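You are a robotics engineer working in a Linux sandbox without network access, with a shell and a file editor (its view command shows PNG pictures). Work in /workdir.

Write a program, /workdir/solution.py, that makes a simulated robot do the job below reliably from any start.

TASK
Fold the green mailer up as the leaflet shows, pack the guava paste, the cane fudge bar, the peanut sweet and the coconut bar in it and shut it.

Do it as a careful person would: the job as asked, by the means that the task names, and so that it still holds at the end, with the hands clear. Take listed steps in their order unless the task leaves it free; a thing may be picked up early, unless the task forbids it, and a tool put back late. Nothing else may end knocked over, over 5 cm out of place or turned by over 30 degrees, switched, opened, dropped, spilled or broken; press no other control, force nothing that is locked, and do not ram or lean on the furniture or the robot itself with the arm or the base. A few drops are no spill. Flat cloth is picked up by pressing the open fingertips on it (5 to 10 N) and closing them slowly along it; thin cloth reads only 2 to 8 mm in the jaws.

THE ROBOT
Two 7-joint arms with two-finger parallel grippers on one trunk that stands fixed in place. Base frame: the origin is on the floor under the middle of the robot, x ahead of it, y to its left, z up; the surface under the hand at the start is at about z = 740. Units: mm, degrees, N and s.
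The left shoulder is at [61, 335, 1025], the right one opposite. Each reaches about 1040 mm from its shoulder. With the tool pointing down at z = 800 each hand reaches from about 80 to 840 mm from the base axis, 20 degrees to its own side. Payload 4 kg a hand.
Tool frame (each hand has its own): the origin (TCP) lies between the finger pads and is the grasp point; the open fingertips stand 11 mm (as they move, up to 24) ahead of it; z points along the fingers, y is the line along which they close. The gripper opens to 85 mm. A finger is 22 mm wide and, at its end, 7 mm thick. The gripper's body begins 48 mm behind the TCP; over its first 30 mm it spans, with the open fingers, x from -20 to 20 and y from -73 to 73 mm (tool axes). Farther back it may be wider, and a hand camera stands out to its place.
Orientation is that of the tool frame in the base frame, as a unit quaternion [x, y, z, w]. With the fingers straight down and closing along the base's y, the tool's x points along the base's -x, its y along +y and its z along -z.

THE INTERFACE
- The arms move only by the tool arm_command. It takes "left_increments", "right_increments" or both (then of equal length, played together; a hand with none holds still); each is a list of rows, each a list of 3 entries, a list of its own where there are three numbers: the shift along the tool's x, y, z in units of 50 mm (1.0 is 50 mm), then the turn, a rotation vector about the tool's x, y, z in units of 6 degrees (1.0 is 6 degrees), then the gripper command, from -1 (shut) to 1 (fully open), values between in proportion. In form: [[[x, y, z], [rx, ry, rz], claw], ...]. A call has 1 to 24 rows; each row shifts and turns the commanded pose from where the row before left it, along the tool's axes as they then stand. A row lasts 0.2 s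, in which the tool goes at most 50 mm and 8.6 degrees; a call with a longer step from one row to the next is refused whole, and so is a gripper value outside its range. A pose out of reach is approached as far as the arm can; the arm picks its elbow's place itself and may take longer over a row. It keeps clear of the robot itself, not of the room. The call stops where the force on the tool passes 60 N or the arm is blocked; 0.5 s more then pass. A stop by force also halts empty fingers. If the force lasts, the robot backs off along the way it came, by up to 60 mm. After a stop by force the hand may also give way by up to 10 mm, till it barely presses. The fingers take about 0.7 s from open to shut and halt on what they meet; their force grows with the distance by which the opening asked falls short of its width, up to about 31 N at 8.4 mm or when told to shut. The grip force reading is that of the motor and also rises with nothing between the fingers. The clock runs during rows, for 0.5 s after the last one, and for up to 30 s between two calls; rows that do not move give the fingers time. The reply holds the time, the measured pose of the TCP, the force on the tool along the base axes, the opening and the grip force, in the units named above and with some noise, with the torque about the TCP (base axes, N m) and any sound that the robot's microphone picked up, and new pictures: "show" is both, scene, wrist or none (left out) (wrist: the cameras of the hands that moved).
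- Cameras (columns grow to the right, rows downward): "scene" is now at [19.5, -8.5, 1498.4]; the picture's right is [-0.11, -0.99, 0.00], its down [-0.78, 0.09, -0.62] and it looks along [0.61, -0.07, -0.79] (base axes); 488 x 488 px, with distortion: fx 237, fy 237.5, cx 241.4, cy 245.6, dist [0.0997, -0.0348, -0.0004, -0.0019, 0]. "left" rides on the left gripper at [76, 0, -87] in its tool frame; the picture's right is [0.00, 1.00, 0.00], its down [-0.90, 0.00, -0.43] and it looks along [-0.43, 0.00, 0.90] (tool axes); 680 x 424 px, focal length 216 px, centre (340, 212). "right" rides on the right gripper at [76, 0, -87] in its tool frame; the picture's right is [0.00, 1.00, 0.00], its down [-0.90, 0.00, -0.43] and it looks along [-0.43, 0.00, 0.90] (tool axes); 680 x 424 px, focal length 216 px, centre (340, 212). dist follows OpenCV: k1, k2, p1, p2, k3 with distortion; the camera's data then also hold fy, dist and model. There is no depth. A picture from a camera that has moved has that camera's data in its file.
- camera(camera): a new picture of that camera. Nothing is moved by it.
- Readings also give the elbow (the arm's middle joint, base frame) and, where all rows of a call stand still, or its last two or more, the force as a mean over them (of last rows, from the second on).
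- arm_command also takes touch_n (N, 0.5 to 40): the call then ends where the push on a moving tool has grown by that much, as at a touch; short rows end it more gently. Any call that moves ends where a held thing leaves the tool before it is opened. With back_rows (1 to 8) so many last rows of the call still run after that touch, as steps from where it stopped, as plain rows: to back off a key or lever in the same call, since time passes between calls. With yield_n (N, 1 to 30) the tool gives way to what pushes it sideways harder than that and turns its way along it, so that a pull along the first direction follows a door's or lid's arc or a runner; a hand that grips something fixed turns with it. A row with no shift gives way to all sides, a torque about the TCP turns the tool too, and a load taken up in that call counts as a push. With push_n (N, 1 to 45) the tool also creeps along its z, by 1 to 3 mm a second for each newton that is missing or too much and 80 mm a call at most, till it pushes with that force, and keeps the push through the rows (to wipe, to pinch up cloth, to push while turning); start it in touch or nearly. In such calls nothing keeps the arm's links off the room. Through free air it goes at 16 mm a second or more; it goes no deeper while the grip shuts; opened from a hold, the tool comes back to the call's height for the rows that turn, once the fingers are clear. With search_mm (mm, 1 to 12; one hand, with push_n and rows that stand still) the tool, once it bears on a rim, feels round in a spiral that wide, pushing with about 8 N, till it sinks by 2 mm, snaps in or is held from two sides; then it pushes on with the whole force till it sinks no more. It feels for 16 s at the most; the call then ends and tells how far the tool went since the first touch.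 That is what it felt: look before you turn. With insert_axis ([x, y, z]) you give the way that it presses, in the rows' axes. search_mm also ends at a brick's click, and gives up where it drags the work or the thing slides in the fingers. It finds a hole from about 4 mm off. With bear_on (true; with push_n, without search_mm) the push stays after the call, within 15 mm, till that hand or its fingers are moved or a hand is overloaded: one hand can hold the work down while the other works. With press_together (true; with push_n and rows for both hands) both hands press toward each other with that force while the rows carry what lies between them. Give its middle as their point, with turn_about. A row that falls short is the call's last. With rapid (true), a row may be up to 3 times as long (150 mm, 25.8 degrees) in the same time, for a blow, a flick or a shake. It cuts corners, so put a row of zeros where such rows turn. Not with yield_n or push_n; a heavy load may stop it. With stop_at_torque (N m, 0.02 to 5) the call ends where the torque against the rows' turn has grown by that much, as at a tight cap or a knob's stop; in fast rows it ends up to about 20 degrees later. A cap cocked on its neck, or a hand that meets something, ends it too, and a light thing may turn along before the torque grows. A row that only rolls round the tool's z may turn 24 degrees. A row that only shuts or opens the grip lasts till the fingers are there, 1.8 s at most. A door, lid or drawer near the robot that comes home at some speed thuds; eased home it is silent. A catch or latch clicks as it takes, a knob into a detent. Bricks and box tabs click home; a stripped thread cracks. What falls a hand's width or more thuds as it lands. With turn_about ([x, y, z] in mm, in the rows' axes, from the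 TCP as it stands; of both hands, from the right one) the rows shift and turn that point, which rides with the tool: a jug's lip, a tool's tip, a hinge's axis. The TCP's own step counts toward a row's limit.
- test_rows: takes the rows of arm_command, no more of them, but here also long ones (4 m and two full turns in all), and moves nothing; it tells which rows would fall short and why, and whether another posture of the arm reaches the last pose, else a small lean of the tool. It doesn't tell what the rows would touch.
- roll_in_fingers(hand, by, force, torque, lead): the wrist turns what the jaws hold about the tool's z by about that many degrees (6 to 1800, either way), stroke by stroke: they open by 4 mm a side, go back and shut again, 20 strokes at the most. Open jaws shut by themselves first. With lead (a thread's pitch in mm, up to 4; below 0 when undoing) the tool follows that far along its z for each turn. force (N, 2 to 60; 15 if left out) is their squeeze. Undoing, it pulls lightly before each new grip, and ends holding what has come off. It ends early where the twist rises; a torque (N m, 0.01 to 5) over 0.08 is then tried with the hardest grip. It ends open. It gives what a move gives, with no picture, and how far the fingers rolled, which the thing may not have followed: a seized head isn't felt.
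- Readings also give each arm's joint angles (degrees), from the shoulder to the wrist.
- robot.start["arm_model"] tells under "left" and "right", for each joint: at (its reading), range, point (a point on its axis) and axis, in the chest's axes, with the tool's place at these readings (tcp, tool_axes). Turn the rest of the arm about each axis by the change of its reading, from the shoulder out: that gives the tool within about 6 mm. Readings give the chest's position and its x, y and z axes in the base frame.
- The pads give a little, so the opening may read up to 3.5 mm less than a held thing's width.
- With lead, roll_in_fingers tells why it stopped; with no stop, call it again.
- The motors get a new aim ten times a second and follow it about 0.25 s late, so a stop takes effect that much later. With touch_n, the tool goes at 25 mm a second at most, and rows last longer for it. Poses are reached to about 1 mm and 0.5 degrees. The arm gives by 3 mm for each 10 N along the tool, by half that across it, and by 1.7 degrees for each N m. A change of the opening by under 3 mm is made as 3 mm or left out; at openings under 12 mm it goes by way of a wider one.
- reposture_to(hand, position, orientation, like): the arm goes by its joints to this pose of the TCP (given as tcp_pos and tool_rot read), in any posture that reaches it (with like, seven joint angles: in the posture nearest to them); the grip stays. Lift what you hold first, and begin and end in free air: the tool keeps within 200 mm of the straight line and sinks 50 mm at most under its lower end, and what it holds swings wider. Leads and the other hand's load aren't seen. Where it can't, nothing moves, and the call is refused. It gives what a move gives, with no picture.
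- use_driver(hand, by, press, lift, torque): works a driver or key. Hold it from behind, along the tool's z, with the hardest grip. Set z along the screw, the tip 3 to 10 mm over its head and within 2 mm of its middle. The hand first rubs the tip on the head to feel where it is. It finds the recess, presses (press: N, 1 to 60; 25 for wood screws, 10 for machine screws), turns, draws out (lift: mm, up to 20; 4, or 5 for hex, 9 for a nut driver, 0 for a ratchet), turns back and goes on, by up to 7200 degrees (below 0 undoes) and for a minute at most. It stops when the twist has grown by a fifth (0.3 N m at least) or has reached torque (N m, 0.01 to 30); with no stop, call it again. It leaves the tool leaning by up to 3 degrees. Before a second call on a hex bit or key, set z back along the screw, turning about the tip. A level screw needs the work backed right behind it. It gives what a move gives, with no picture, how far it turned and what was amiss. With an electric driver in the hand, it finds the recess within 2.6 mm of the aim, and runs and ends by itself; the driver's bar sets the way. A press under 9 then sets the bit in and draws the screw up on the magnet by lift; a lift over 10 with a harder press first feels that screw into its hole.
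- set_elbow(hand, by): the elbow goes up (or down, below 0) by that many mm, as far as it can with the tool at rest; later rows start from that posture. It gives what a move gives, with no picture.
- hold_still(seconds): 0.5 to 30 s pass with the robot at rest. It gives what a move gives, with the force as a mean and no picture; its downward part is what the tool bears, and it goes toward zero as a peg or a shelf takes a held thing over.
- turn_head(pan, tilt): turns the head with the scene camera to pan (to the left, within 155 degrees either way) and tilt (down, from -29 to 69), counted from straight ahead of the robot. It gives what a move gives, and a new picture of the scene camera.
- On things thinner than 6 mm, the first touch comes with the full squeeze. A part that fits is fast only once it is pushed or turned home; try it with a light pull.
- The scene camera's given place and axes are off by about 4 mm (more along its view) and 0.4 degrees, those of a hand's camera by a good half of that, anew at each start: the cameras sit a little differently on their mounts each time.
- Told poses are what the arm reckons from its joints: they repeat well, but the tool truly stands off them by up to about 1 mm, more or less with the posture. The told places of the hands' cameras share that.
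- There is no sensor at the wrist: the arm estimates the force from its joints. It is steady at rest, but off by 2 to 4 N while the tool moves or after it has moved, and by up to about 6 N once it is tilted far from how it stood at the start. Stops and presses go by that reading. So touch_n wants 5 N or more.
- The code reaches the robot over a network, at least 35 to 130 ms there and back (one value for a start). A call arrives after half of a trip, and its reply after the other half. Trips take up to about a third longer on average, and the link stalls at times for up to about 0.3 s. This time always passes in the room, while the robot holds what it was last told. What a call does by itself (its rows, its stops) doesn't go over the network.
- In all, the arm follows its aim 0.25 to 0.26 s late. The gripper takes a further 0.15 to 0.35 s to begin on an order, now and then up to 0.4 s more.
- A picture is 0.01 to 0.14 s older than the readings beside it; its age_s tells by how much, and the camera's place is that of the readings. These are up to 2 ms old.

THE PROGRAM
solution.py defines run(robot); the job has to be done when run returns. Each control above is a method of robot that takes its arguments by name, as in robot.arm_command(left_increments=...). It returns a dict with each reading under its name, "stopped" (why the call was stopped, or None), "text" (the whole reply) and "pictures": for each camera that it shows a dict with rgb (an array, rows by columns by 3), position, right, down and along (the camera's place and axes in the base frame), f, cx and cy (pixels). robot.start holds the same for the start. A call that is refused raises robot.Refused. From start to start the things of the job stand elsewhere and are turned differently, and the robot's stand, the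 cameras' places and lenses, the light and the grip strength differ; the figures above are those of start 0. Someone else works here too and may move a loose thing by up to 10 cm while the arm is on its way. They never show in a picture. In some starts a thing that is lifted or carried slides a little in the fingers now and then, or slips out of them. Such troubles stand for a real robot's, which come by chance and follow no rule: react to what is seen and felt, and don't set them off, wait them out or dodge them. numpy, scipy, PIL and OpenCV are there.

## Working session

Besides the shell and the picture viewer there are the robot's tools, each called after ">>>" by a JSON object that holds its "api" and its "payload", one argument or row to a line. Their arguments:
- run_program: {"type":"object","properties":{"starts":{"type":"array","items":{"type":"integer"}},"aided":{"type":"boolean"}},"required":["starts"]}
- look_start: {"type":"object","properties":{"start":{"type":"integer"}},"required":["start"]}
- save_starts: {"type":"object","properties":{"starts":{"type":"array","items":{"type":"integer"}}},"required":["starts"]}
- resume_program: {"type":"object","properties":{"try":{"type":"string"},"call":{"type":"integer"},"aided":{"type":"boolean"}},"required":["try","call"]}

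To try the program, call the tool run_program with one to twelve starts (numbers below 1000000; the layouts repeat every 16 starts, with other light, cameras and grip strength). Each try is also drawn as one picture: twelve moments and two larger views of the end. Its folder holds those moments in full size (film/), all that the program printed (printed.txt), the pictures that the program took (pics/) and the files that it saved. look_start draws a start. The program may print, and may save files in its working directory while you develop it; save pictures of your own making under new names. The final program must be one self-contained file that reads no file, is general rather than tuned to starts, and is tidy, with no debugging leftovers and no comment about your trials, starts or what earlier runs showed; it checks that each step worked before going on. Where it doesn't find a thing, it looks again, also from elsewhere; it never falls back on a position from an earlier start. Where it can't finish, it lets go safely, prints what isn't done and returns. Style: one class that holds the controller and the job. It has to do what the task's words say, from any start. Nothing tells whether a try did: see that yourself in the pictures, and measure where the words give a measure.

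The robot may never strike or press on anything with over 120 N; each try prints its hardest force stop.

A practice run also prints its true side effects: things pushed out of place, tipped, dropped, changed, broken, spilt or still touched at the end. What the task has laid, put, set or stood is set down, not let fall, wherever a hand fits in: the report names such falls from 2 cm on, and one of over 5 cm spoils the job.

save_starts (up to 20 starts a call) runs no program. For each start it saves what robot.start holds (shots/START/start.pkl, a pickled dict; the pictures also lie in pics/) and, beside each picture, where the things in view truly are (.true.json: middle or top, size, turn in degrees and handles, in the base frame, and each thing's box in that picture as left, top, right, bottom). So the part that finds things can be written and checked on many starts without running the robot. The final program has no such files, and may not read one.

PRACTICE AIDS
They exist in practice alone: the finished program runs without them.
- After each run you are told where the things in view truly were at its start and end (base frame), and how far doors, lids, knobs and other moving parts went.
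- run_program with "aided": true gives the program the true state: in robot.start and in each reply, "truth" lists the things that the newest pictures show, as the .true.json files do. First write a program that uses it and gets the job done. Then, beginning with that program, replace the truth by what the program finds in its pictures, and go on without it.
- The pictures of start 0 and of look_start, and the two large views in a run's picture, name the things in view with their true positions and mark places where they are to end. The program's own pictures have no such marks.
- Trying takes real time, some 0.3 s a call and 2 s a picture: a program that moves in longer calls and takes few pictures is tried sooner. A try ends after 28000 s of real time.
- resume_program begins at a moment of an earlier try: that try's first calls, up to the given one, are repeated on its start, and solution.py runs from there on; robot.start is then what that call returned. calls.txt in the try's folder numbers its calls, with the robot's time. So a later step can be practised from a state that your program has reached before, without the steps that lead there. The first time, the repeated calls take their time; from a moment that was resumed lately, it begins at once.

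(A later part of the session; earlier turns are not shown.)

```bash
cd /workdir && cat dev/aid.py mk.sh sg.sh flt.sh jt.py; ls sur dev tmp | head -120
```

```text
# ======================================================================== development harness (not in the final program)
import os, sys, pickle, builtins, json, traceback
START = int(os.getcwd().split('start')[-1].split('_')[0])
def log(*a):
    with open('log.txt', 'a') as f: builtins.print(*a, file=f)
def print(*a): log('!!', *a); builtins.print(*a)
def short(n): return n if isinstance(n, str) else 'LR'[n[1] > 0] + ''.join(w[:3] for w in n[0].split())
TRUE = {'front wall': 'front', 'back wall': 'back', 'lid': 'lid', 'tuck flap': 'tuck'}
for k_, h_ in HANDS.items():
    TRUE.update({f'{h_} front ear': ('front ear', k_), f'{h_} back ear': ('back ear', k_), f'{h_} outer wall': ('outer', k_), f'{h_} wall top': ('top', k_), f'{h_} inner wall': ('inner', k_), f'{h_} lid wing': ('wing', k_)})
class Spy:
    def __init__(s, robot): s.r = robot; s.start = robot.start; s.Refused = robot.Refused; s.n = 0; s.truth = {}
    def __getattr__(s, name):
        def call(**kw):
            out = getattr(s.r, name)(**kw); s.n += 1
            for t in out.get('truth') or []: s.truth[t['name']] = t
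            if name != 'camera':
                for l in out['text'].split('\n'):
                    if l and not l.startswith(('left_', 'right_', 'time_s', 'chest', 'head', 'left joints', 'right joints')): log('    >>', l)
                with open('joints.txt', 'a') as f: builtins.print(json.dumps([s.job.where()] + [[out[h + '_tcp_pos'], out[h + '_tool_rot'], out[h + '_joint angles']] for h in ('left', 'right')]), file=f)
            return out
        return call
class Dev(Job):
    KEEP = ('aim', 'grip', 'mount', 'box', 'angles', 'sweets', 'packed', 'edge', 'clicks', 'table_views')
    def __init__(s, robot):
        spy = Spy(robot); spy.job = s; super().__init__(spy); s.sur = type(robot).__name__ == 'Sim'; s.raw = robot; s.nlook = 0; s.n0 = 0; s.first = 0; s.last = 99; s.shots = []
    def where(s):
        f = sys._getframe(1)
        while f and (f.f_code.co_name in ('call', 'where', 'move', 'move_both', 'wait', 'reposture', 'look', '<genexpr>', 'picture', 'watch', 'sight', '<listcomp>')): f = f.f_back
        return f'{f.f_code.co_name}:{f.f_lineno}'
    def move_both(s, ways, *a, **kw):
        try: return super().move_both(ways, *a, **kw)
        finally:
            L = s.state; o = []; f = lambda v: ','.join(f'{x:.0f}' for x in v); A = s.axes().T
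            for k in ways:
                h = HANDS[k]; p, R = s.pose(k); e = A @ (p - s.aim[k][0]); F = A @ L[h + '_force']; an = np.linalg.norm(Rotation.from_matrix(R @ s.aim[k][1].T).as_rotvec(degrees=True))
                t = (f' e={f(e)} F={f(F)}' if np.abs(e).max() > 2.6 or np.abs(F).max() > 5.5 else '') + (f' a={an:.0f}' if an > 2.5 else '') + (f" w={L[h + '_gripper_width']}/{L[h + '_gripper_force']:.0f}N" if abs(s.width(k) - s.grip[k]) > 1.1 else '')
                if t: o.append(h[0].upper() + t)
            log(f"[{s.where()}] {L['time_s']}", *o)
    def picture(s, camera):
        r = s.robot.camera(camera=camera); s.shots.append((camera, r['pictures'][camera])); return s.view(camera, r['pictures'][camera])
    def dump(s, tag, **more):
        if not s.sur: pickle.dump(dict(tag=tag, t=s.state['time_s'], shots=s.shots, truth=dict(s.robot.truth), mount=s.mount, after=(s.box, dict(s.angles)), **more), open(f'look{s.nlook:02}.pkl', 'wb'))
        s.nlook += 1; s.shots = []
    def compare(s, tag, check=()):
        T = s.robot.truth; b = T.get('green mailer'); o = [f'{s.box[0]:.1f},{s.box[1]:.1f},{s.box[2]:.1f}']
        if b: o.append(f"err {s.box[0] - b['centre'][0]:.1f},{s.box[1] - b['centre'][1]:.1f},{wrap(s.box[2] - b['yaw']):.1f}" + (f" tilt {b['tilt']}" if b['tilt'] > .5 else ''))
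        for n, key in TRUE.items():
            t = T.get('green mailer ' + n); mine = s.angles[key]
            if t and (abs(t['now'] - mine) > (4 if isinstance(key, str) else 17) or key in check) or not t and not b and (key in check or key in ('front', 'back')): o.append(f"{short(key)}={mine:.0f}" + (f"/{t['now']:.0f}" if t else ''))
        log(f'  {tag}#{s.nlook}', *o)
    def look(s, *hands, check=()):
        s.robot.truth = {}; s.shots = []; before = (s.box, dict(s.angles))
        try: return super().look(*hands, check=check)
        finally: s.compare('look ' + s.where().split(':')[0], check); s.dump('look', before=before, check=check)
    def survey(s):
        try: super().survey()
        finally: s.compare('survey'); log('   edge', np.round(s.edge, 3) if s.edge is not None else None, *[np.round(m, 1).tolist() for m in s.mount.values()]); s.dump('survey')
    def sight(s, views, name, centre, span, floor=0.):
        best = max((s.spot(v, name, centre, span, floor) for v in views), key=lambda m: m[0]); t = s.robot.truth.get(name); p = best[1]
        if s.sur: return np.array([*t['centre'][:2], t['yaw']], float) if (np.abs(np.array(t['centre'][:2]) - centre) <= span).all() else None
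        spot = s.spot; s.spot = lambda *a: best
        try: out = super().sight(views[:1], name, centre, span, floor)
        finally: del s.spot
        log(f'  sight#{s.nlook}', name[:5], f'{best[0]:.2f}', 'NONE' if out is None else '', '' if p is None else f'{p[0]:.0f},{p[1]:.0f},{p[2]:.0f}' + (f" err {p[0] - t['centre'][0]:.1f},{p[1] - t['centre'][1]:.1f},{wrap(p[2] - t['yaw'], 180):.0f} z{t['centre'][2]:.0f}" if t else ''))
        if len(views) == 1: s.dump('sight', name=name, args=(centre, span, floor))
        return out
    def attempt(s, what, step):
        i = [w for w, _ in s.steps()].index(what)
        if i < s.first: return True
        if i > s.last: return False
        log(f"== step {i} {what} call {s.n0 + s.robot.n} t={s.state['time_s']}")
        pickle.dump(({k: getattr(s, k, None) for k in s.KEEP}, s.n0 + s.robot.n), open(f'step{i}.pkl', 'wb'))
        if s.sur: s.raw.save(f'sim{i}.pkl')
        ok = super().attempt(what, step)
        if s.sur: s.raw.snap(what[-22:])
        return ok
    def withdraw(s):
        log('   TRUE', *[f"{short(TRUE[t['name'][13:]])}={t['now']:.0f}" if 'now' in t else f"{t['name'][:5]}{t['centre']}{t['yaw']}" for c in CAMERAS for t in s.robot.camera(camera=c).get('truth') or [] if 'centre' in t or 'now' in t][:22])
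        if GIVE_UP: raise SystemExit
        super().withdraw()
    def resume(s, folder, i):
        kept, s.n0 = pickle.load(open(f'/workdir/{folder}/step{i}.pkl', 'rb')); s.__dict__.update(kept); s.first = i
        log('resumed', [np.round(s.pose(k)[0] - s.aim[k][0], 1).tolist() for k in HANDS])
GIVE_UP = False
def run(robot):
    j = Dev(robot)
    try: plan(j)
    except SystemExit: pass
    except Exception: log(traceback.format_exc()); raise
def plan(j): j.work()
#!/bin/bash
cd /workdir; cat src/[a-e]_*.py "$@" > solution.py
#!/bin/bash
st=$1; shift; cd /workdir
python3 sur/go.py $st src/[a-e]_*.py dev/aid.py "$@"; cat tmp/s_start$st/log.txt | ./flt.sh
#!/bin/bash
sed -E 's/ wall//g; s/left /L/g; s/right /R/g; s/base\/[lr].pad [0-9.]+;? ?//; s/[^:;]* 0\.[0-9](;|$)//g' | grep -vE '^\[[^]]*\] [0-9.]+$|contacts: *$|>> *$' | { [ "$1" = n ] && cat || grep -v 'near:'; } | cut -c1-200
import json,sys,pickle
sys.path.insert(0,'/workdir/sur')
from kin import *
s=pickle.load(open('/workdir/shots/10/start.pkl','rb')); A={h:Arm(s,h) for h in('left','right')}; prev=None
for l in open(sys.argv[1]+'/joints.txt').readlines()[-int(sys.argv[2]) if len(sys.argv)>2 else 0:]:
    d=json.loads(l); q=np.array([d[1][2],d[2][2]])
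    if prev is None or np.abs(q-prev).max()>25:
        print(d[0][:9].ljust(9),*[str([round(x) for x in d[i][2]]).replace(' ','').ljust(32)+str(np.round(A[h].fk(np.radians(d[i][2]))[2][3][1]).astype(int)).ljust(6) for i,h in((1,'left'),(2,'right'))]); prev=q
dev:
aid.py
core.py
e1.py
e2.py
e3.py
e4.py
e5.py
e6.py
e7.py
e8.py
lib.py
r1.py
r2.py
r3.py
r4.py
r5.py
r6.py
r7.py
r8.py
steps.py
tv.py
vis.py

sur:
go.py
kin.py
sim.py

tmp:
a.png
all.png
b.png
f.png
f1.png
g1.py
ik1.py
m.png
o.py
o.txt
o0.txt
p.py
s_start10
t1.py
t2.py
t3.py
t4.py
t5.py
t6.py
t7.py
tab.py
```

```bash
cd /workdir && cat sur/go.py && wc -l sur/sim.py && cat sur/sim.py | cut -c1-260
```

```text
# go.py start file.py...  : run an experiment on the stand-in
import sys,os,time; sys.path.insert(0,'/workdir/sur')
from sim import *
st=int(sys.argv[1]); d=f'/workdir/tmp/s_start{st}'; os.makedirs(d,exist_ok=True)
src=''.join(open(x).read() for x in sys.argv[2:]); os.chdir(d); open('log.txt','w').close()
G={}; exec(compile(src,'prog','exec'),G)
r=Sim(st,**G.get('SIMKW',{})); t=time.time()
if 'setup' in G: G['setup'](r)
try: G['run'](r)
finally:
    if r.film: r.sheet('/workdir/tmp/f.png',G.get('COLS',4))
    print('real',round(time.time()-t))
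259 sur/sim.py
"""Local stand-in for the robot: floating compliant hands, a creased blank, sweets."""
import numpy as np, mujoco, pickle, json, cv2, copy, os
from scipy.spatial.transform import Rotation as Rot
from scipy.spatial import ConvexHull
from kin import Arm, segdist, rotvec, rod
TH=2.5
def f(v,k=1e-3): return ' '.join(f'{x*k:.6f}' for x in np.ravel(v))
def mir(P,su=1,sv=1): return [(u*su,v*sv) for u,v in P]
def rect(a,b,c,d): return [(a,c),(b,c),(b,d),(a,d)]
EAR=[(89.5,57),(134,57),(139,60),(139,93),(115,108.3),(89.5,108.5)]
WING=[(82,114),(96,118),(110,129),(122,142),(131,160),(131,193),(82,210)]
TUCK=[(-77.5,217),(77.5,217),(77.5,251),(72.2,263.7),(59.5,269),(-59.5,269),(-72.2,263.7),(-77.5,251)]
PARTS={'base':(None,None,None,rect(-93,93,-54,54),0),
 'front wall':('base',(0,-54),(-1,0),rect(-89.5,89.5,-110,-54),180),
 'back wall':('base',(0,54),(1,0),rect(-89.5,89.5,54,112),180),
 'lid':('back wall',(0,112),(1,0),rect(-83,83,112,217),166),
 'tuck flap':('lid',(0,217),(1,0),TUCK,155)}
for n,su in(('right',1),('left',-1)):
    ax=(0,-su)
    PARTS[n+' front ear']=('front wall',(89.5*su,0),ax,mir(EAR,su,-1),52)
    PARTS[n+' back ear']=('back wall',(89.5*su,0),ax,mir(EAR,su,1),52)
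    PARTS[n+' outer wall']=('base',(93*su,0),ax,mir(rect(93,150.5,-54,54),su),108)
    PARTS[n+' wall top']=(n+' outer wall',(150.5*su,0),ax,mir(rect(150.5,157.5,-51,51),su),102)
    PARTS[n+' inner wall']=(n+' wall top',(157.5*su,0),ax,mir([(157.5,-51),(212,-48),(212,48),(157.5,51)],su),102)
    PARTS[n+' lid wing']=('lid',(82*su,0),ax,mir(WING,su),96)
SWEETS={'guava paste':((66,40,20),'.75 .15 .15'),'cane fudge bar':((64,38,20),'.5 .3 .15'),'peanut sweet':((58,38,18),'.9 .75 .1'),'coconut bar':((68,34,18),'.95 .95 .95')}
class Refused(Exception): pass
class Sim:
    Refused=Refused
    def __init__(s,start=10,pose=None,My=.25,ey=14.3,muT=.45,muC=.4,sweets=None,edge=None,law=None):
        s.st=pickle.load(open(f'/workdir/shots/{start%16}/start.pkl','rb'))
        T={t['name']:t for t in json.load(open(f'/workdir/shots/{start%16}/pics/000_scene.true.json'))['things']}
        for c in('left','right'):
            for t in json.load(open(f'/workdir/shots/{start%16}/pics/000_{c}.true.json'))['things']: T.setdefault(t['name'],t)
        pose=pose or (*T['green mailer']['centre'][:2],T['green mailer']['yaw'])
        s.edge=edge or (462 if start%16 in(11,14) else 407); s.ey=np.radians(ey); s.law=law
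        s.meshes=[]; X=[]
        def mesh(V): s.meshes.append(f'<mesh name="m{len(s.meshes)}" vertex="{f(V)}"/>'); return f'm{len(s.meshes)-1}'
        def prism(P,x0,x1): return mesh([(x,y,z) for x in(x0,x1) for y,z in P])
        def part(n):
            par,h,ax,P,L=PARTS[n]; P=np.array(P,float); area=ConvexHull(P).volume
            if len(P)==4 and 'inner' not in n and 'ear' not in n:
                g=f'type="box" pos="{f([*P.mean(0),0])}" size="{f([*np.ptp(P,axis=0)/2,TH/2])}"'
            else: g=f'type="mesh" mesh="{mesh([(u,v,w) for u,v in P for w in(-TH/2,TH/2)])}"'
            o=f'<geom name="{n}" {g} mass="{area*.5e-6}" friction="{muC}" rgba=".25 .55 .35 1" contype="1" conaffinity="7"/>'
            if par:
                k=My*L/180/s.ey
                o+=f'<joint name="{n}" pos="{f([*h,0])}" axis="{ax[0]} {ax[1]} 0" stiffness="{k}" damping="{k*.02}" armature="2e-5" frictionloss="{k*.018}" range="-60 {120 if "top" in n or "inner" in n else 178}"/>'
            else: o+='<freejoint name="base"/>'
            for c in PARTS:
                if PARTS[c][0]==n: o+=f'<body name="{c}">{part(c)}</body>'
            return o
        X.append(f'<body name="base" pos="{f([pose[0],pose[1],740+TH/2])}" euler="0 0 {pose[2]}">{part("base")}</body>')
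        for i,(n,(sz,col)) in enumerate(SWEETS.items()):
            t=T.get(n,{'centre':[600,[350,420,-400,-470][i]],'yaw':0}); c=(sweets or {}).get(n,(*t['centre'][:2],t['yaw']))
            X.append(f'<body name="{n}" pos="{f([c[0],c[1],740+sz[2]/2])}" euler="0 0 {c[2]}"><freejoint name="{n}"/><geom name="{n}" type="box" size="{f(sz,.5e-3)}" mass=".05" friction=".5" rgba="{col} 1" contype="1" conaffinity="7"/></body>')
        EQ=[];TE=[];AC=[]
        for h,ct,ca in(('left',2,5),('right',4,3)):
            G=lambda n,g,col='.15 .15 .15',mu=.5,m=.01: f'<geom name="{h[0]}.{n}" {g} rgba="{col} 1" contype="{ct}" conaffinity="{ca}" friction="{mu}" priority="1" mass="{m}"/>'
            box=lambda a,b,c,d,e,g_: f'type="box" pos="{f([(a+b)/2,(c+d)/2,(e+g_)/2])}" size="{f([(b-a)/2,(d-c)/2,(g_-e)/2])}"'
            o=G('palm','type="mesh" mesh="%s"'%mesh([(x*a,y*b,z) for x,y,z in((15,14,-60),(19.5,30,-70),(30,40,-90),(37.5,22,-103),(20,42,-103)) for a in(1,-1) for b in(1,-1)]))
            o+=G('body','type="cylinder" pos="0 0 -.1225" size=".039 .0195"')+G('wrist','type="cylinder" pos="0 0 -.245" size=".046 .103"','.8 .8 .8')
            o+=G('plug',box(-55,-30,-14,14,-118,-85))+G('cam',box(65,92,-14,14,-112,-84))+G('vis',box(35,80,-46,46,-175,-140),'.7 .7 .7')
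            for k,yaw in(('a',0),('b',180)):
                n=h[0]+k; lim='solimplimit="0.95 0.99 0.001" solreflimit="0.005 1"'
                o+=f'''<body pos="0 0 -.1384" euler="0 0 {yaw}" gravcomp="1">
 <body name="{n}d" pos="0 .0306011 .054904" gravcomp="1"><joint name="{n}d" axis="1 0 0" range="0 45.84" armature=".005" damping=".1" {lim}/>{G(k+'driver','type="mesh" mesh="%s"'%prism([(-6,-6),(-6,6),(37,2),(37,-10)],-10,10))}
  <body name="{n}c" pos="0 .0315 -.0041" gravcomp="1"><joint name="{n}c" axis="1 0 0" range="-90 0" armature=".001" {lim}/>{G(k+'coupler','type="mesh" mesh="%s"'%prism([(-5,-5),(5,-5),(11,50),(1,52)],-13.5,13.5))}</body></body>
 <body name="{n}s" pos="0 .0132 .0609" gravcomp="1"><joint name="{n}s" axis="1 0 0" range="-17 45.84" armature=".001" stiffness=".2" springref="150" damping=".00125"/>{G(k+'link','type="mesh" mesh="%s"'%prism([(-6,0),(0,-6),(43,44),(37,50),(31,46)],-19.5,19.5)
  <body name="{n}f" pos="0 .055 .0375" gravcomp="1"><joint name="{n}f" axis="1 0 0" pos="0 -.018 .0065" range="-50 50" armature=".001" {lim}/>{G(k+'follower','type="mesh" mesh="%s"'%prism([(5,-3),(4,5),(-11,12),(-23,12),(-23,2),(0,-5)],-13.5,13.5))}
   {G(k+'back',box(-11,11,-18.5,-13.5,10,45))}{G(k+'pad',box(-11,11,-25.5,-18.5,13.5,51),'.45 .45 .45',.9)}</body></body></body>'''
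                EQ.append(f'<connect anchor="0 0 0" body1="{n}f" body2="{n}c" solimp="0.95 0.99 0.001" solref="0.005 1"/>')
            n=h[0]; EQ.append(f'<joint joint1="{n}ad" joint2="{n}bd" solimp="0.95 0.99 0.001" solref="0.005 1"/>')
            TE.append(f'<fixed name="{h}"><joint joint="{n}ad" coef=".5"/><joint joint="{n}bd" coef=".5"/></fixed>')
            AC.append(f'<position name="{h}" tendon="{h}" kp="45" kv="1.5" forcerange="-3.4 3.4"/>')
            q=s.st[h+'_tool_rot']
            X.append(f'<body name="{h}" pos="{f(s.st[h+"_tcp_pos"])}" quat="{q[3]} {q[0]} {q[1]} {q[2]}" gravcomp="1"><joint name="{h}" type="free"/><inertial pos="0 0 0" mass="2" diaginertia=".03 .03 .03"/>{o}</body>')
        xml=f'''<mujoco><option timestep=".001" cone="elliptic" impratio="10" integrator="implicitfast"><flag multiccd="enable"/></option>
<default><geom solref=".004 1" solimp=".95 .99 .001"/></default><asset>{''.join(s.meshes)}</asset><worldbody>
<geom name="table" type="box" pos="{f([s.edge+400,-300,720])}" size=".4 .85 .02" friction="{muT}" priority="1" rgba=".6 .4 .27 1" contype="1" conaffinity="7"/>
<geom name="floor" type="plane" size="3 3 .1" contype="1" conaffinity="7"/>
{''.join(X)}</worldbody><equality>{''.join(EQ)}</equality><tendon>{''.join(TE)}</tendon><actuator>{''.join(AC)}</actuator></mujoco>'''
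        s.m=m=mujoco.MjModel.from_xml_string(xml); s.d=d=mujoco.MjData(m)
        s.hinges=[n for n in PARTS if n!='base']; s.ha=np.array([m.joint(n).qposadr[0] for n in s.hinges])
        s.H={}; s.hj=np.array([m.joint(n).id for n in s.hinges]); s.k0=m.jnt_stiffness[s.hj].copy(); s.qm=np.zeros(len(s.hj)); s.keep=.67; s.close={}
        for h in('left','right'):
            j=m.joint(h); da=j.dofadr[0]; m.dof_damping[da:da+3]=130; m.dof_damping[da+3:da+6]=2.
            R=Rot.from_quat(s.st[h+'_tool_rot']).as_matrix(); p=np.array(s.st[h+'_tcp_pos'],float)
            s.H[h]=dict(b=m.body(h).id,qa=j.qposadr[0],da=da,cmd=(p,R),aim=(p.copy(),R.copy()),g=85.,ga=0.,arm=Arm(s.st,h),F=np.zeros(3),M=np.zeros(3))
        s.head=list(s.st['head pan, tilt']); s.latched={}; s.touch={}; s.warn=[]; s.faces=None; s.film=[]; s.filmdt=None; s.tf=0
        mujoco.mj_forward(m,d); s.run(.05); s.start=s.reply(None,'',[]); s.start['arm_model']=s.st['arm_model']
    def save(s,fn): pickle.dump((s.d.qpos.copy(),s.m.qpos_spring.copy(),{h:(H['cmd'],H['aim'],H['g'],H['ga'],H['arm'].q) for h,H in s.H.items()},s.latched,s.d.time,s.qm),open(fn,'wb'))
    def load(s,fn):
        q,sp,Hs,s.latched,s.d.time,s.qm=pickle.load(open(fn,'rb')); s.d.qpos[:]=q; s.m.qpos_spring[:]=sp; s.d.qvel[:]=0; s.tf=s.d.time
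        for h,v in Hs.items(): H=s.H[h]; H['cmd'],H['aim'],H['g'],H['ga'],H['arm'].q=v
        mujoco.mj_forward(s.m,s.d); s.run(.05); s.start=s.reply(None,'',[]); s.start['arm_model']=s.st['arm_model']
    def set(s,**a):
        for n,v in a.items():
            i=s.ha[s.hinges.index(n.replace('_',' '))]; s.d.qpos[i]=s.m.qpos_spring[i]=np.radians(v)
        mujoco.mj_forward(s.m,s.d)
    def pose(s,h):
        b=s.H[h]['b']; return s.d.xpos[b]*1000,s.d.xmat[b].reshape(3,3).copy()
    def run(s,T,goal=None):
        m,d=s.m,s.d; n=max(1,int(round(T/.004))); seg={}
        for h,H in s.H.items():
            p0,R0=H['aim']; p1,R1=(goal or {}).get(h,H['aim']); rv=rotvec(R0.T@R1); a=np.linalg.norm(rv)
            seg[h]=(p0,(p1-p0)/n,R0,rod(rv/a,a/n) if a>1e-9 else np.eye(3),rv/T)
            H['aim']=(p1,R1)
        Rk={h:v[2] for h,v in seg.items()}
        for i in range(n):
            for k,(h,H) in enumerate(s.H.items()):
                p0,dp,_,dR,w=seg[h]; Rk[h]=Rk[h]@dR; b=H['b']; R=d.xmat[b].reshape(3,3)
                e=p0+dp*(i+1)-d.xpos[b]*1000; F=e*(2.6,2.6,1.7); M=rotvec(Rk[h]@R.T)*34
                H['F']=-F; H['M']=-M; d.xfrc_applied[b,:3]=F+130*dp/4; d.xfrc_applied[b,3:]=M+2*(R@w)
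                ga=np.radians(40.06)-np.arcsin((H['g']/2-5.5)/57.5) if H['g']>.3 else .9
                H['ga']+=np.clip(ga-H['ga'],-.0046,.0046); d.ctrl[k]=H['ga']
            q=d.qpos[s.ha]; r=m.qpos_spring[s.ha]
            s.qm=np.maximum(s.qm,q); sb=np.maximum(s.ey,.5*s.qm)
            r=np.maximum(r,np.minimum(q-s.ey,np.where(q>0,.5*q,9))); r=r+np.maximum(0,np.minimum(q-s.ey,s.keep*(q-.297))-r)*.004/8*(q>0); r=np.minimum(r,q+sb)
            m.qpos_spring[s.ha]=r; m.jnt_stiffness[s.hj]=s.k0*s.ey/sb*np.interp(s.qm,[.5,1.],[1,.8])
            for side in s.latched:
                for x in(' outer wall',' wall top',' inner wall'): m.qpos_spring[s.ha[s.hinges.index(side+x)]]=np.pi/2
            mujoco.mj_step(m,d,4)
            if i%10==0: s.contacts()
        if s.filmdt and d.time>=s.tf: s.tf=d.time+s.filmdt; s.snap()
    def contacts(s):
        m,d=s.m,s.d; c6=np.zeros(6); now={}
        for i in range(d.ncon):
            c=d.contact[i]; a,b=m.geom(c.geom1).name,m.geom(c.geom2).name
            if (a in PARTS or a in SWEETS) and b=='table' or (b in PARTS or b in SWEETS) and a=='table': continue
            mujoco.mj_contactForce(m,d,i,c6); k=tuple(sorted(x[:2]+x[3:] if x[1]=='.' and x[2] in'ab' and x[2:] not in('body',) else x for x in(a,b))); now[k]=now.get(k,0)+c6[0]
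        for k,v in now.items(): s.touch[k]=max(s.touch.get(k,0),v)
        B=d.body('base')
        for side,su in(('left',-1),('right',1)):
            I=d.body(side+' inner wall'); t=B.xmat.reshape(3,3).T@(I.xpos+I.xmat.reshape(3,3)@np.array([.212*su,0,0])-B.xpos)*1000
            if side not in s.latched and t[2]<6 and 84.5<t[0]*su<90: s.latched[side]=1; s.warn.append('click, click '+side)
    def angles(s): return {n:float(np.degrees(s.d.qpos[a])) for n,a in zip(s.hinges,s.ha)}
    def truth(s):
        o=[]
        for n in['base',*SWEETS]:
            b=s.d.body(n); R=b.xmat.reshape(3,3)
            o.append(dict(name='green mailer' if n=='base' else n,centre=np.round(b.xpos*1000,1).tolist(),yaw=round(float(np.degrees(np.arctan2(R[1,0],R[0,0]))),1),tilt=round(float(np.degrees(np.arccos(min(1,R[2,2])))),1)))
        return o+[dict(name='green mailer '+n,now=round(a,1)) for n,a in s.angles().items()]
    def cam(s,c):
        if c=='scene':
            pan,tilt=np.radians(s.head); al=np.array([np.cos(pan)*np.cos(tilt),np.sin(pan)*np.cos(tilt),-np.sin(tilt)]); r=np.array([np.sin(pan),-np.cos(pan),0])
            return dict(position=np.array([19.5,-8.5,1498.4]),right=r,down=np.cross(al,r),along=al,f=237.,cx=244.,cy=244.,size=(488,488))
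        p,R=s.pose(c); a=np.radians(25.5)
        return dict(position=p+R@[76,0,-87],right=R[:,1],down=R@[-np.cos(a),0,-np.sin(a)],along=R@[-np.sin(a),0,np.cos(a)],f=216.,cx=340.,cy=212.,size=(680,424))
    def reply(s,stopped,text,cams):
        o=dict(stopped=stopped,time_s=round(s.d.time,1),text=text,truth=s.truth(),pictures={})
        for h,H in s.H.items():
            p,R=s.pose(h); w=np.linalg.norm(s.d.geom(h[0]+'.apad').xpos-s.d.geom(h[0]+'.bpad').xpos)*1000-7
            o.update({h+'_tcp_pos':np.round(p,1).tolist(),h+'_tool_rot':Rot.from_matrix(R).as_quat().tolist(),h+'_force':np.round(H['F'],1).tolist(),h+'_wrist_torque':np.round(H['M'],2).tolist(),h+'_gripper_width':round(max(0.,float(w)),1),h+'_gripper_force':r
        for c in cams:
            C=s.cam(c); C['rgb']=s.render(C,edges=False) if s.images else None; o['pictures'][c]=C
        big=[f'{a}/{b} {v:.1f}' for (a,b),v in s.touch.items() if v>.3 and (os.environ.get('V') or '.' in a+b and 'pad' not in a+b)]
        if big: o['text']+='\ncontacts: '+'; '.join(big)
        if s.warn: o['text']+='\nWARN '+'; '.join(dict.fromkeys(s.warn))
        if s.close: o['text']+='\nnear: '+'; '.join(f'{k} {v:.0f}' for k,v in s.close.items())
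        s.touch={}; s.warn=[]; s.close={}
        return o
    images=True
    def camera(s,camera): return s.reply(None,'',[camera])
    def hold_still(s,seconds): s.run(seconds); return s.reply(None,'',[])
    def reposture_to(s,hand,position,orientation,like=None):
        H=s.H[hand]; p,R=np.array(position,float),Rot.from_quat(orientation).as_matrix(); A=H['arm']
        A.q,ep,er=A.ik(p,R,np.radians(like) if like is not None else None,100)
        if ep>1: raise Refused('no posture')
        H['cmd']=(p,R); s.run(2,{hand:(p,R)}); s.run(.3); return s.reply(None,'',[])
    def turn_head(s,pan,tilt): s.head=[pan,tilt]; return s.reply(None,'',['scene'])
    def arm_command(s,left_increments=None,right_increments=None,show=None,touch_n=None,**kw):
        rows={h:v for h,v in(('left',left_increments),('right',right_increments)) if v}; stop=None; F0={h:s.H[h]['F'].copy() for h in rows}; worst={}; near=1e9; gap=(20,'')
        for i in range(len(next(iter(rows.values())))):
            old={h:s.H[h]['cmd'] for h in rows}
            for h,v in rows.items():
                H=s.H[h]; p,R=H['cmd']; a,b,g=v[i]
                if np.linalg.norm(a)>1.0001 or np.linalg.norm(b)*6>(24.01 if abs(b[0])+abs(b[1])<1e-9 else 8.601) or abs(g)>1: raise Refused('row too long')
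                H['cmd']=(p+R@np.array(a)*50,R@Rot.from_rotvec(np.radians(np.array(b)*6)).as_matrix()); H['g']=(g+1)*42.5
                A=H['arm']; A.q,ep,er=A.ik(*H['cmd'])
                if ep>1 or er>.5: worst[h]=f'{h} UNREACHED {ep:.0f}mm {er:.0f}deg'
                for k in np.nonzero(np.minimum(A.q-A.lim[:,0],A.lim[:,1]-A.q)<.03)[0]: s.warn.append(f'{h} j{k+1} limit')
                for a_,b_,r_ in A.caps():
                    for P in(a_,b_):
                        if P[0]>s.edge-r_ and P[2]<745+r_: s.warn.append(f'{h} arm near table')
            near=min(near,*[segdist(a,b,c,e)-r1-r2 for a,b,r1 in s.H['left']['arm'].caps() for c,e,r2 in s.H['right']['arm'].caps()])
            L=max(np.linalg.norm(s.H[h]['cmd'][0]-old[h][0]) for h in rows); T=max(.2,L/25) if touch_n else .2; n=int(round(T/.04))
            for k in range(1,n+1):
                s.run(.04,{h:(old[h][0]+(s.H[h]['cmd'][0]-old[h][0])*k/n,old[h][1]@Rot.from_rotvec(rotvec(old[h][1].T@s.H[h]['cmd'][1])*k/n).as_matrix()) for h in rows})
                for h in rows:
                    dp=s.H[h]['cmd'][0]-old[h][0]
                    if np.linalg.norm(s.H[h]['F'])>60: stop='force'
                    if touch_n and dp.any() and -(s.H[h]['F']-F0[h])@dp/np.linalg.norm(dp)>touch_n: stop='touch'
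                if stop: break
            gap=min(gap,s.handgap()); s.clear()
            if stop:
                for h in rows: s.H[h]['cmd']=s.pose(h); s.H[h]['aim']=s.pose(h)
                break
        s.run(.3); s.warn+=list(worst.values())
        if near<25: s.warn.append(f'arms {near:.0f}mm apart')
        if gap[0]<12: s.warn.append(f'hands {gap[0]:.0f}mm apart {gap[1]}')
        return s.reply(stop,'',{'both':['scene',*rows],'scene':['scene'],'wrist':list(rows)}.get(show,[]))
    def clear(s):
        m=s.m
        if not hasattr(s,'cg'): s.cg=([i for i in range(m.ngeom) if m.geom(i).name[1:2]=='.' and m.geom(i).name[3:] not in('pad','back')],[i for i in range(m.ngeom) if m.geom(i).name in(*PARTS,*SWEETS,'table')])
        X=s.d.geom_xpos; rb=m.geom_rbound; A,B=map(np.array,s.cg)
        for i,j in zip(*np.nonzero(np.linalg.norm(X[A][:,None]-X[B],axis=2)-rb[A][:,None]-rb[B]<.006)):
            g=mujoco.mj_geomDistance(m,s.d,A[i],B[j],.006,None)*1000
            if g<5.9: k=m.geom(A[i]).name+'/'+m.geom(B[j]).name; s.close[k]=min(g,s.close.get(k,9))
    def handgap(s):
        if not hasattr(s,'hg'): s.hg=[[i for i in range(s.m.ngeom) if s.m.geom(i).name.startswith(x)] for x in('l.','r.')]
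        best=(20,''); X=s.d.geom_xpos; rb=s.m.geom_rbound
        for i in s.hg[0]:
            for j in s.hg[1]:
                if np.linalg.norm(X[i]-X[j])-rb[i]-rb[j]<.02:
                    best=min(best,(mujoco.mj_geomDistance(s.m,s.d,i,j,.02,None)*1000,s.m.geom(i).name+'/'+s.m.geom(j).name))
        return best
    def geomfaces(s):
        m=s.m; out=[]
        for i in range(m.ngeom):
            t=m.geom_type[i]; z=m.geom_size[i]
            if t==0: continue
            if t==6: V=np.array([(a,b,c) for a in(-1,1) for b in(-1,1) for c in(-1,1)])*z
            elif t==5: V=np.array([(np.cos(a)*z[0],np.sin(a)*z[0],c*z[1]) for a in np.arange(12)*np.pi/6 for c in(-1,1)])
            else: k=m.geom_dataid[i]; V=m.mesh_vert[m.mesh_vertadr[k]:m.mesh_vertadr[k]+m.mesh_vertnum[k]].astype(float)
            E=ConvexHull(V*1000).equations; E=E[np.unique(np.round(E,3),axis=0,return_index=True)[1]]; out.append((i,V*1000,E))
        return out
    def render(s,C,edges=True,skip=()):
        if s.faces is None: s.faces=s.geomfaces()
        W,Hh=C['size']; Z=np.full((Hh,W),1e9,np.float32); I=np.full((Hh,W,3),95,np.float32); ID=np.zeros((Hh,W),np.int32); A=np.array([C['right'],C['down'],C['along']])
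        for i,V,E in s.faces:
            if s.m.geom(i).name in skip: continue
            R=A@s.d.geom_xmat[i].reshape(3,3); t=A@(s.d.geom_xpos[i]*1000-C['position']); P=V@R.T+t
            if P[:,2].max()<1: continue
            if P[:,2].min()<1: x0,x1,y0,y1=0,W,0,Hh
            else:
                u=C['cx']+C['f']*P[:,0]/P[:,2]; v=C['cy']+C['f']*P[:,1]/P[:,2]; x0,x1,y0,y1=int(max(0,u.min()-1)),int(min(W,u.max()+2)),int(max(0,v.min()-1)),int(min(Hh,v.max()+2))
                if x0>=x1 or y0>=y1: continue
            N=(E[:,:3]@R.T).astype(np.float32); c=(E[:,3]-N@t).astype(np.float32)
            if (c<=0).all(): continue
            xs=((np.arange(x0,x1)+.5-C['cx'])/C['f']).astype(np.float32); ys=((np.arange(y0,y1)+.5-C['cy'])/C['f']).astype(np.float32)
            den=N[:,0,None,None]*xs[None,None]+N[:,1,None,None]*ys[None,:,None]+N[:,2,None,None]; den[den==0]=1e-9; T=-c[:,None,None]/den
            Tin=np.where(den<0,T,-1e9); k=Tin.argmax(0); tin=Tin.max(0); tout=np.where(den>0,T,1e9).min(0)
            hit=(tin<tout)&(tin>1)&(tin<Z[y0:y1,x0:x1]); Z[y0:y1,x0:x1][hit]=tin[hit]; ID[y0:y1,x0:x1][hit]=i*100+k[hit]+1
            col=s.m.geom_rgba[i,:3]*255+(np.array([25,25,70]) if edges and s.m.geom(i).name[:2]=='l.' else np.array([70,25,25]) if edges and s.m.geom(i).name[:2]=='r.' else 0)
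            I[y0:y1,x0:x1][hit]=((.75+.4*(N@A@np.array([-.35,.25,.9])))[:,None]*col)[k[hit]]
        if edges: I[1:,1:][(ID[1:,1:]!=ID[:-1,1:])|(ID[1:,1:]!=ID[1:,:-1])]*=.45
        return np.clip(I,0,255).astype(np.uint8)
    def view(s,az,el,at=None,span=420,size=(400,330)):
        at=s.d.body('base').xpos*1000+[0,0,70] if at is None else np.array(at,float); a,e=np.radians([az,el])
        al=np.array([np.cos(a)*np.cos(e),np.sin(a)*np.cos(e),-np.sin(e)]); r=np.array([np.sin(a),-np.cos(a),0])
        return s.render(dict(position=at-al*3000,right=r,down=np.cross(al,r),along=al,f=3000*size[0]/span,cx=size[0]/2,cy=size[1]/2,size=size))
    views=[(40,25)]
    def snap(s,tag='',views=None,**k):
        for v in views or s.views:
            im=s.view(*v,**k) if not isinstance(v,str) else cv2.resize(s.render(s.cam(v)),(400,330 if v=='scene' else 250))
            im=np.ascontiguousarray(np.pad(im,((0,330-im.shape[0]),(0,0),(0,0)))); cv2.putText(im,f'{s.d.time:.1f} {tag}',(3,14),0,.5,(255,255,0),1); s.film.append(im)
    def sheet(s,fn,cols=4):
        F=s.film+[s.film[0]*0]*(-len(s.film)%cols); cv2.imwrite(fn,np.vstack([np.hstack(F[i:i+cols]) for i in range(0,len(F),cols)])[...,::-1])
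```

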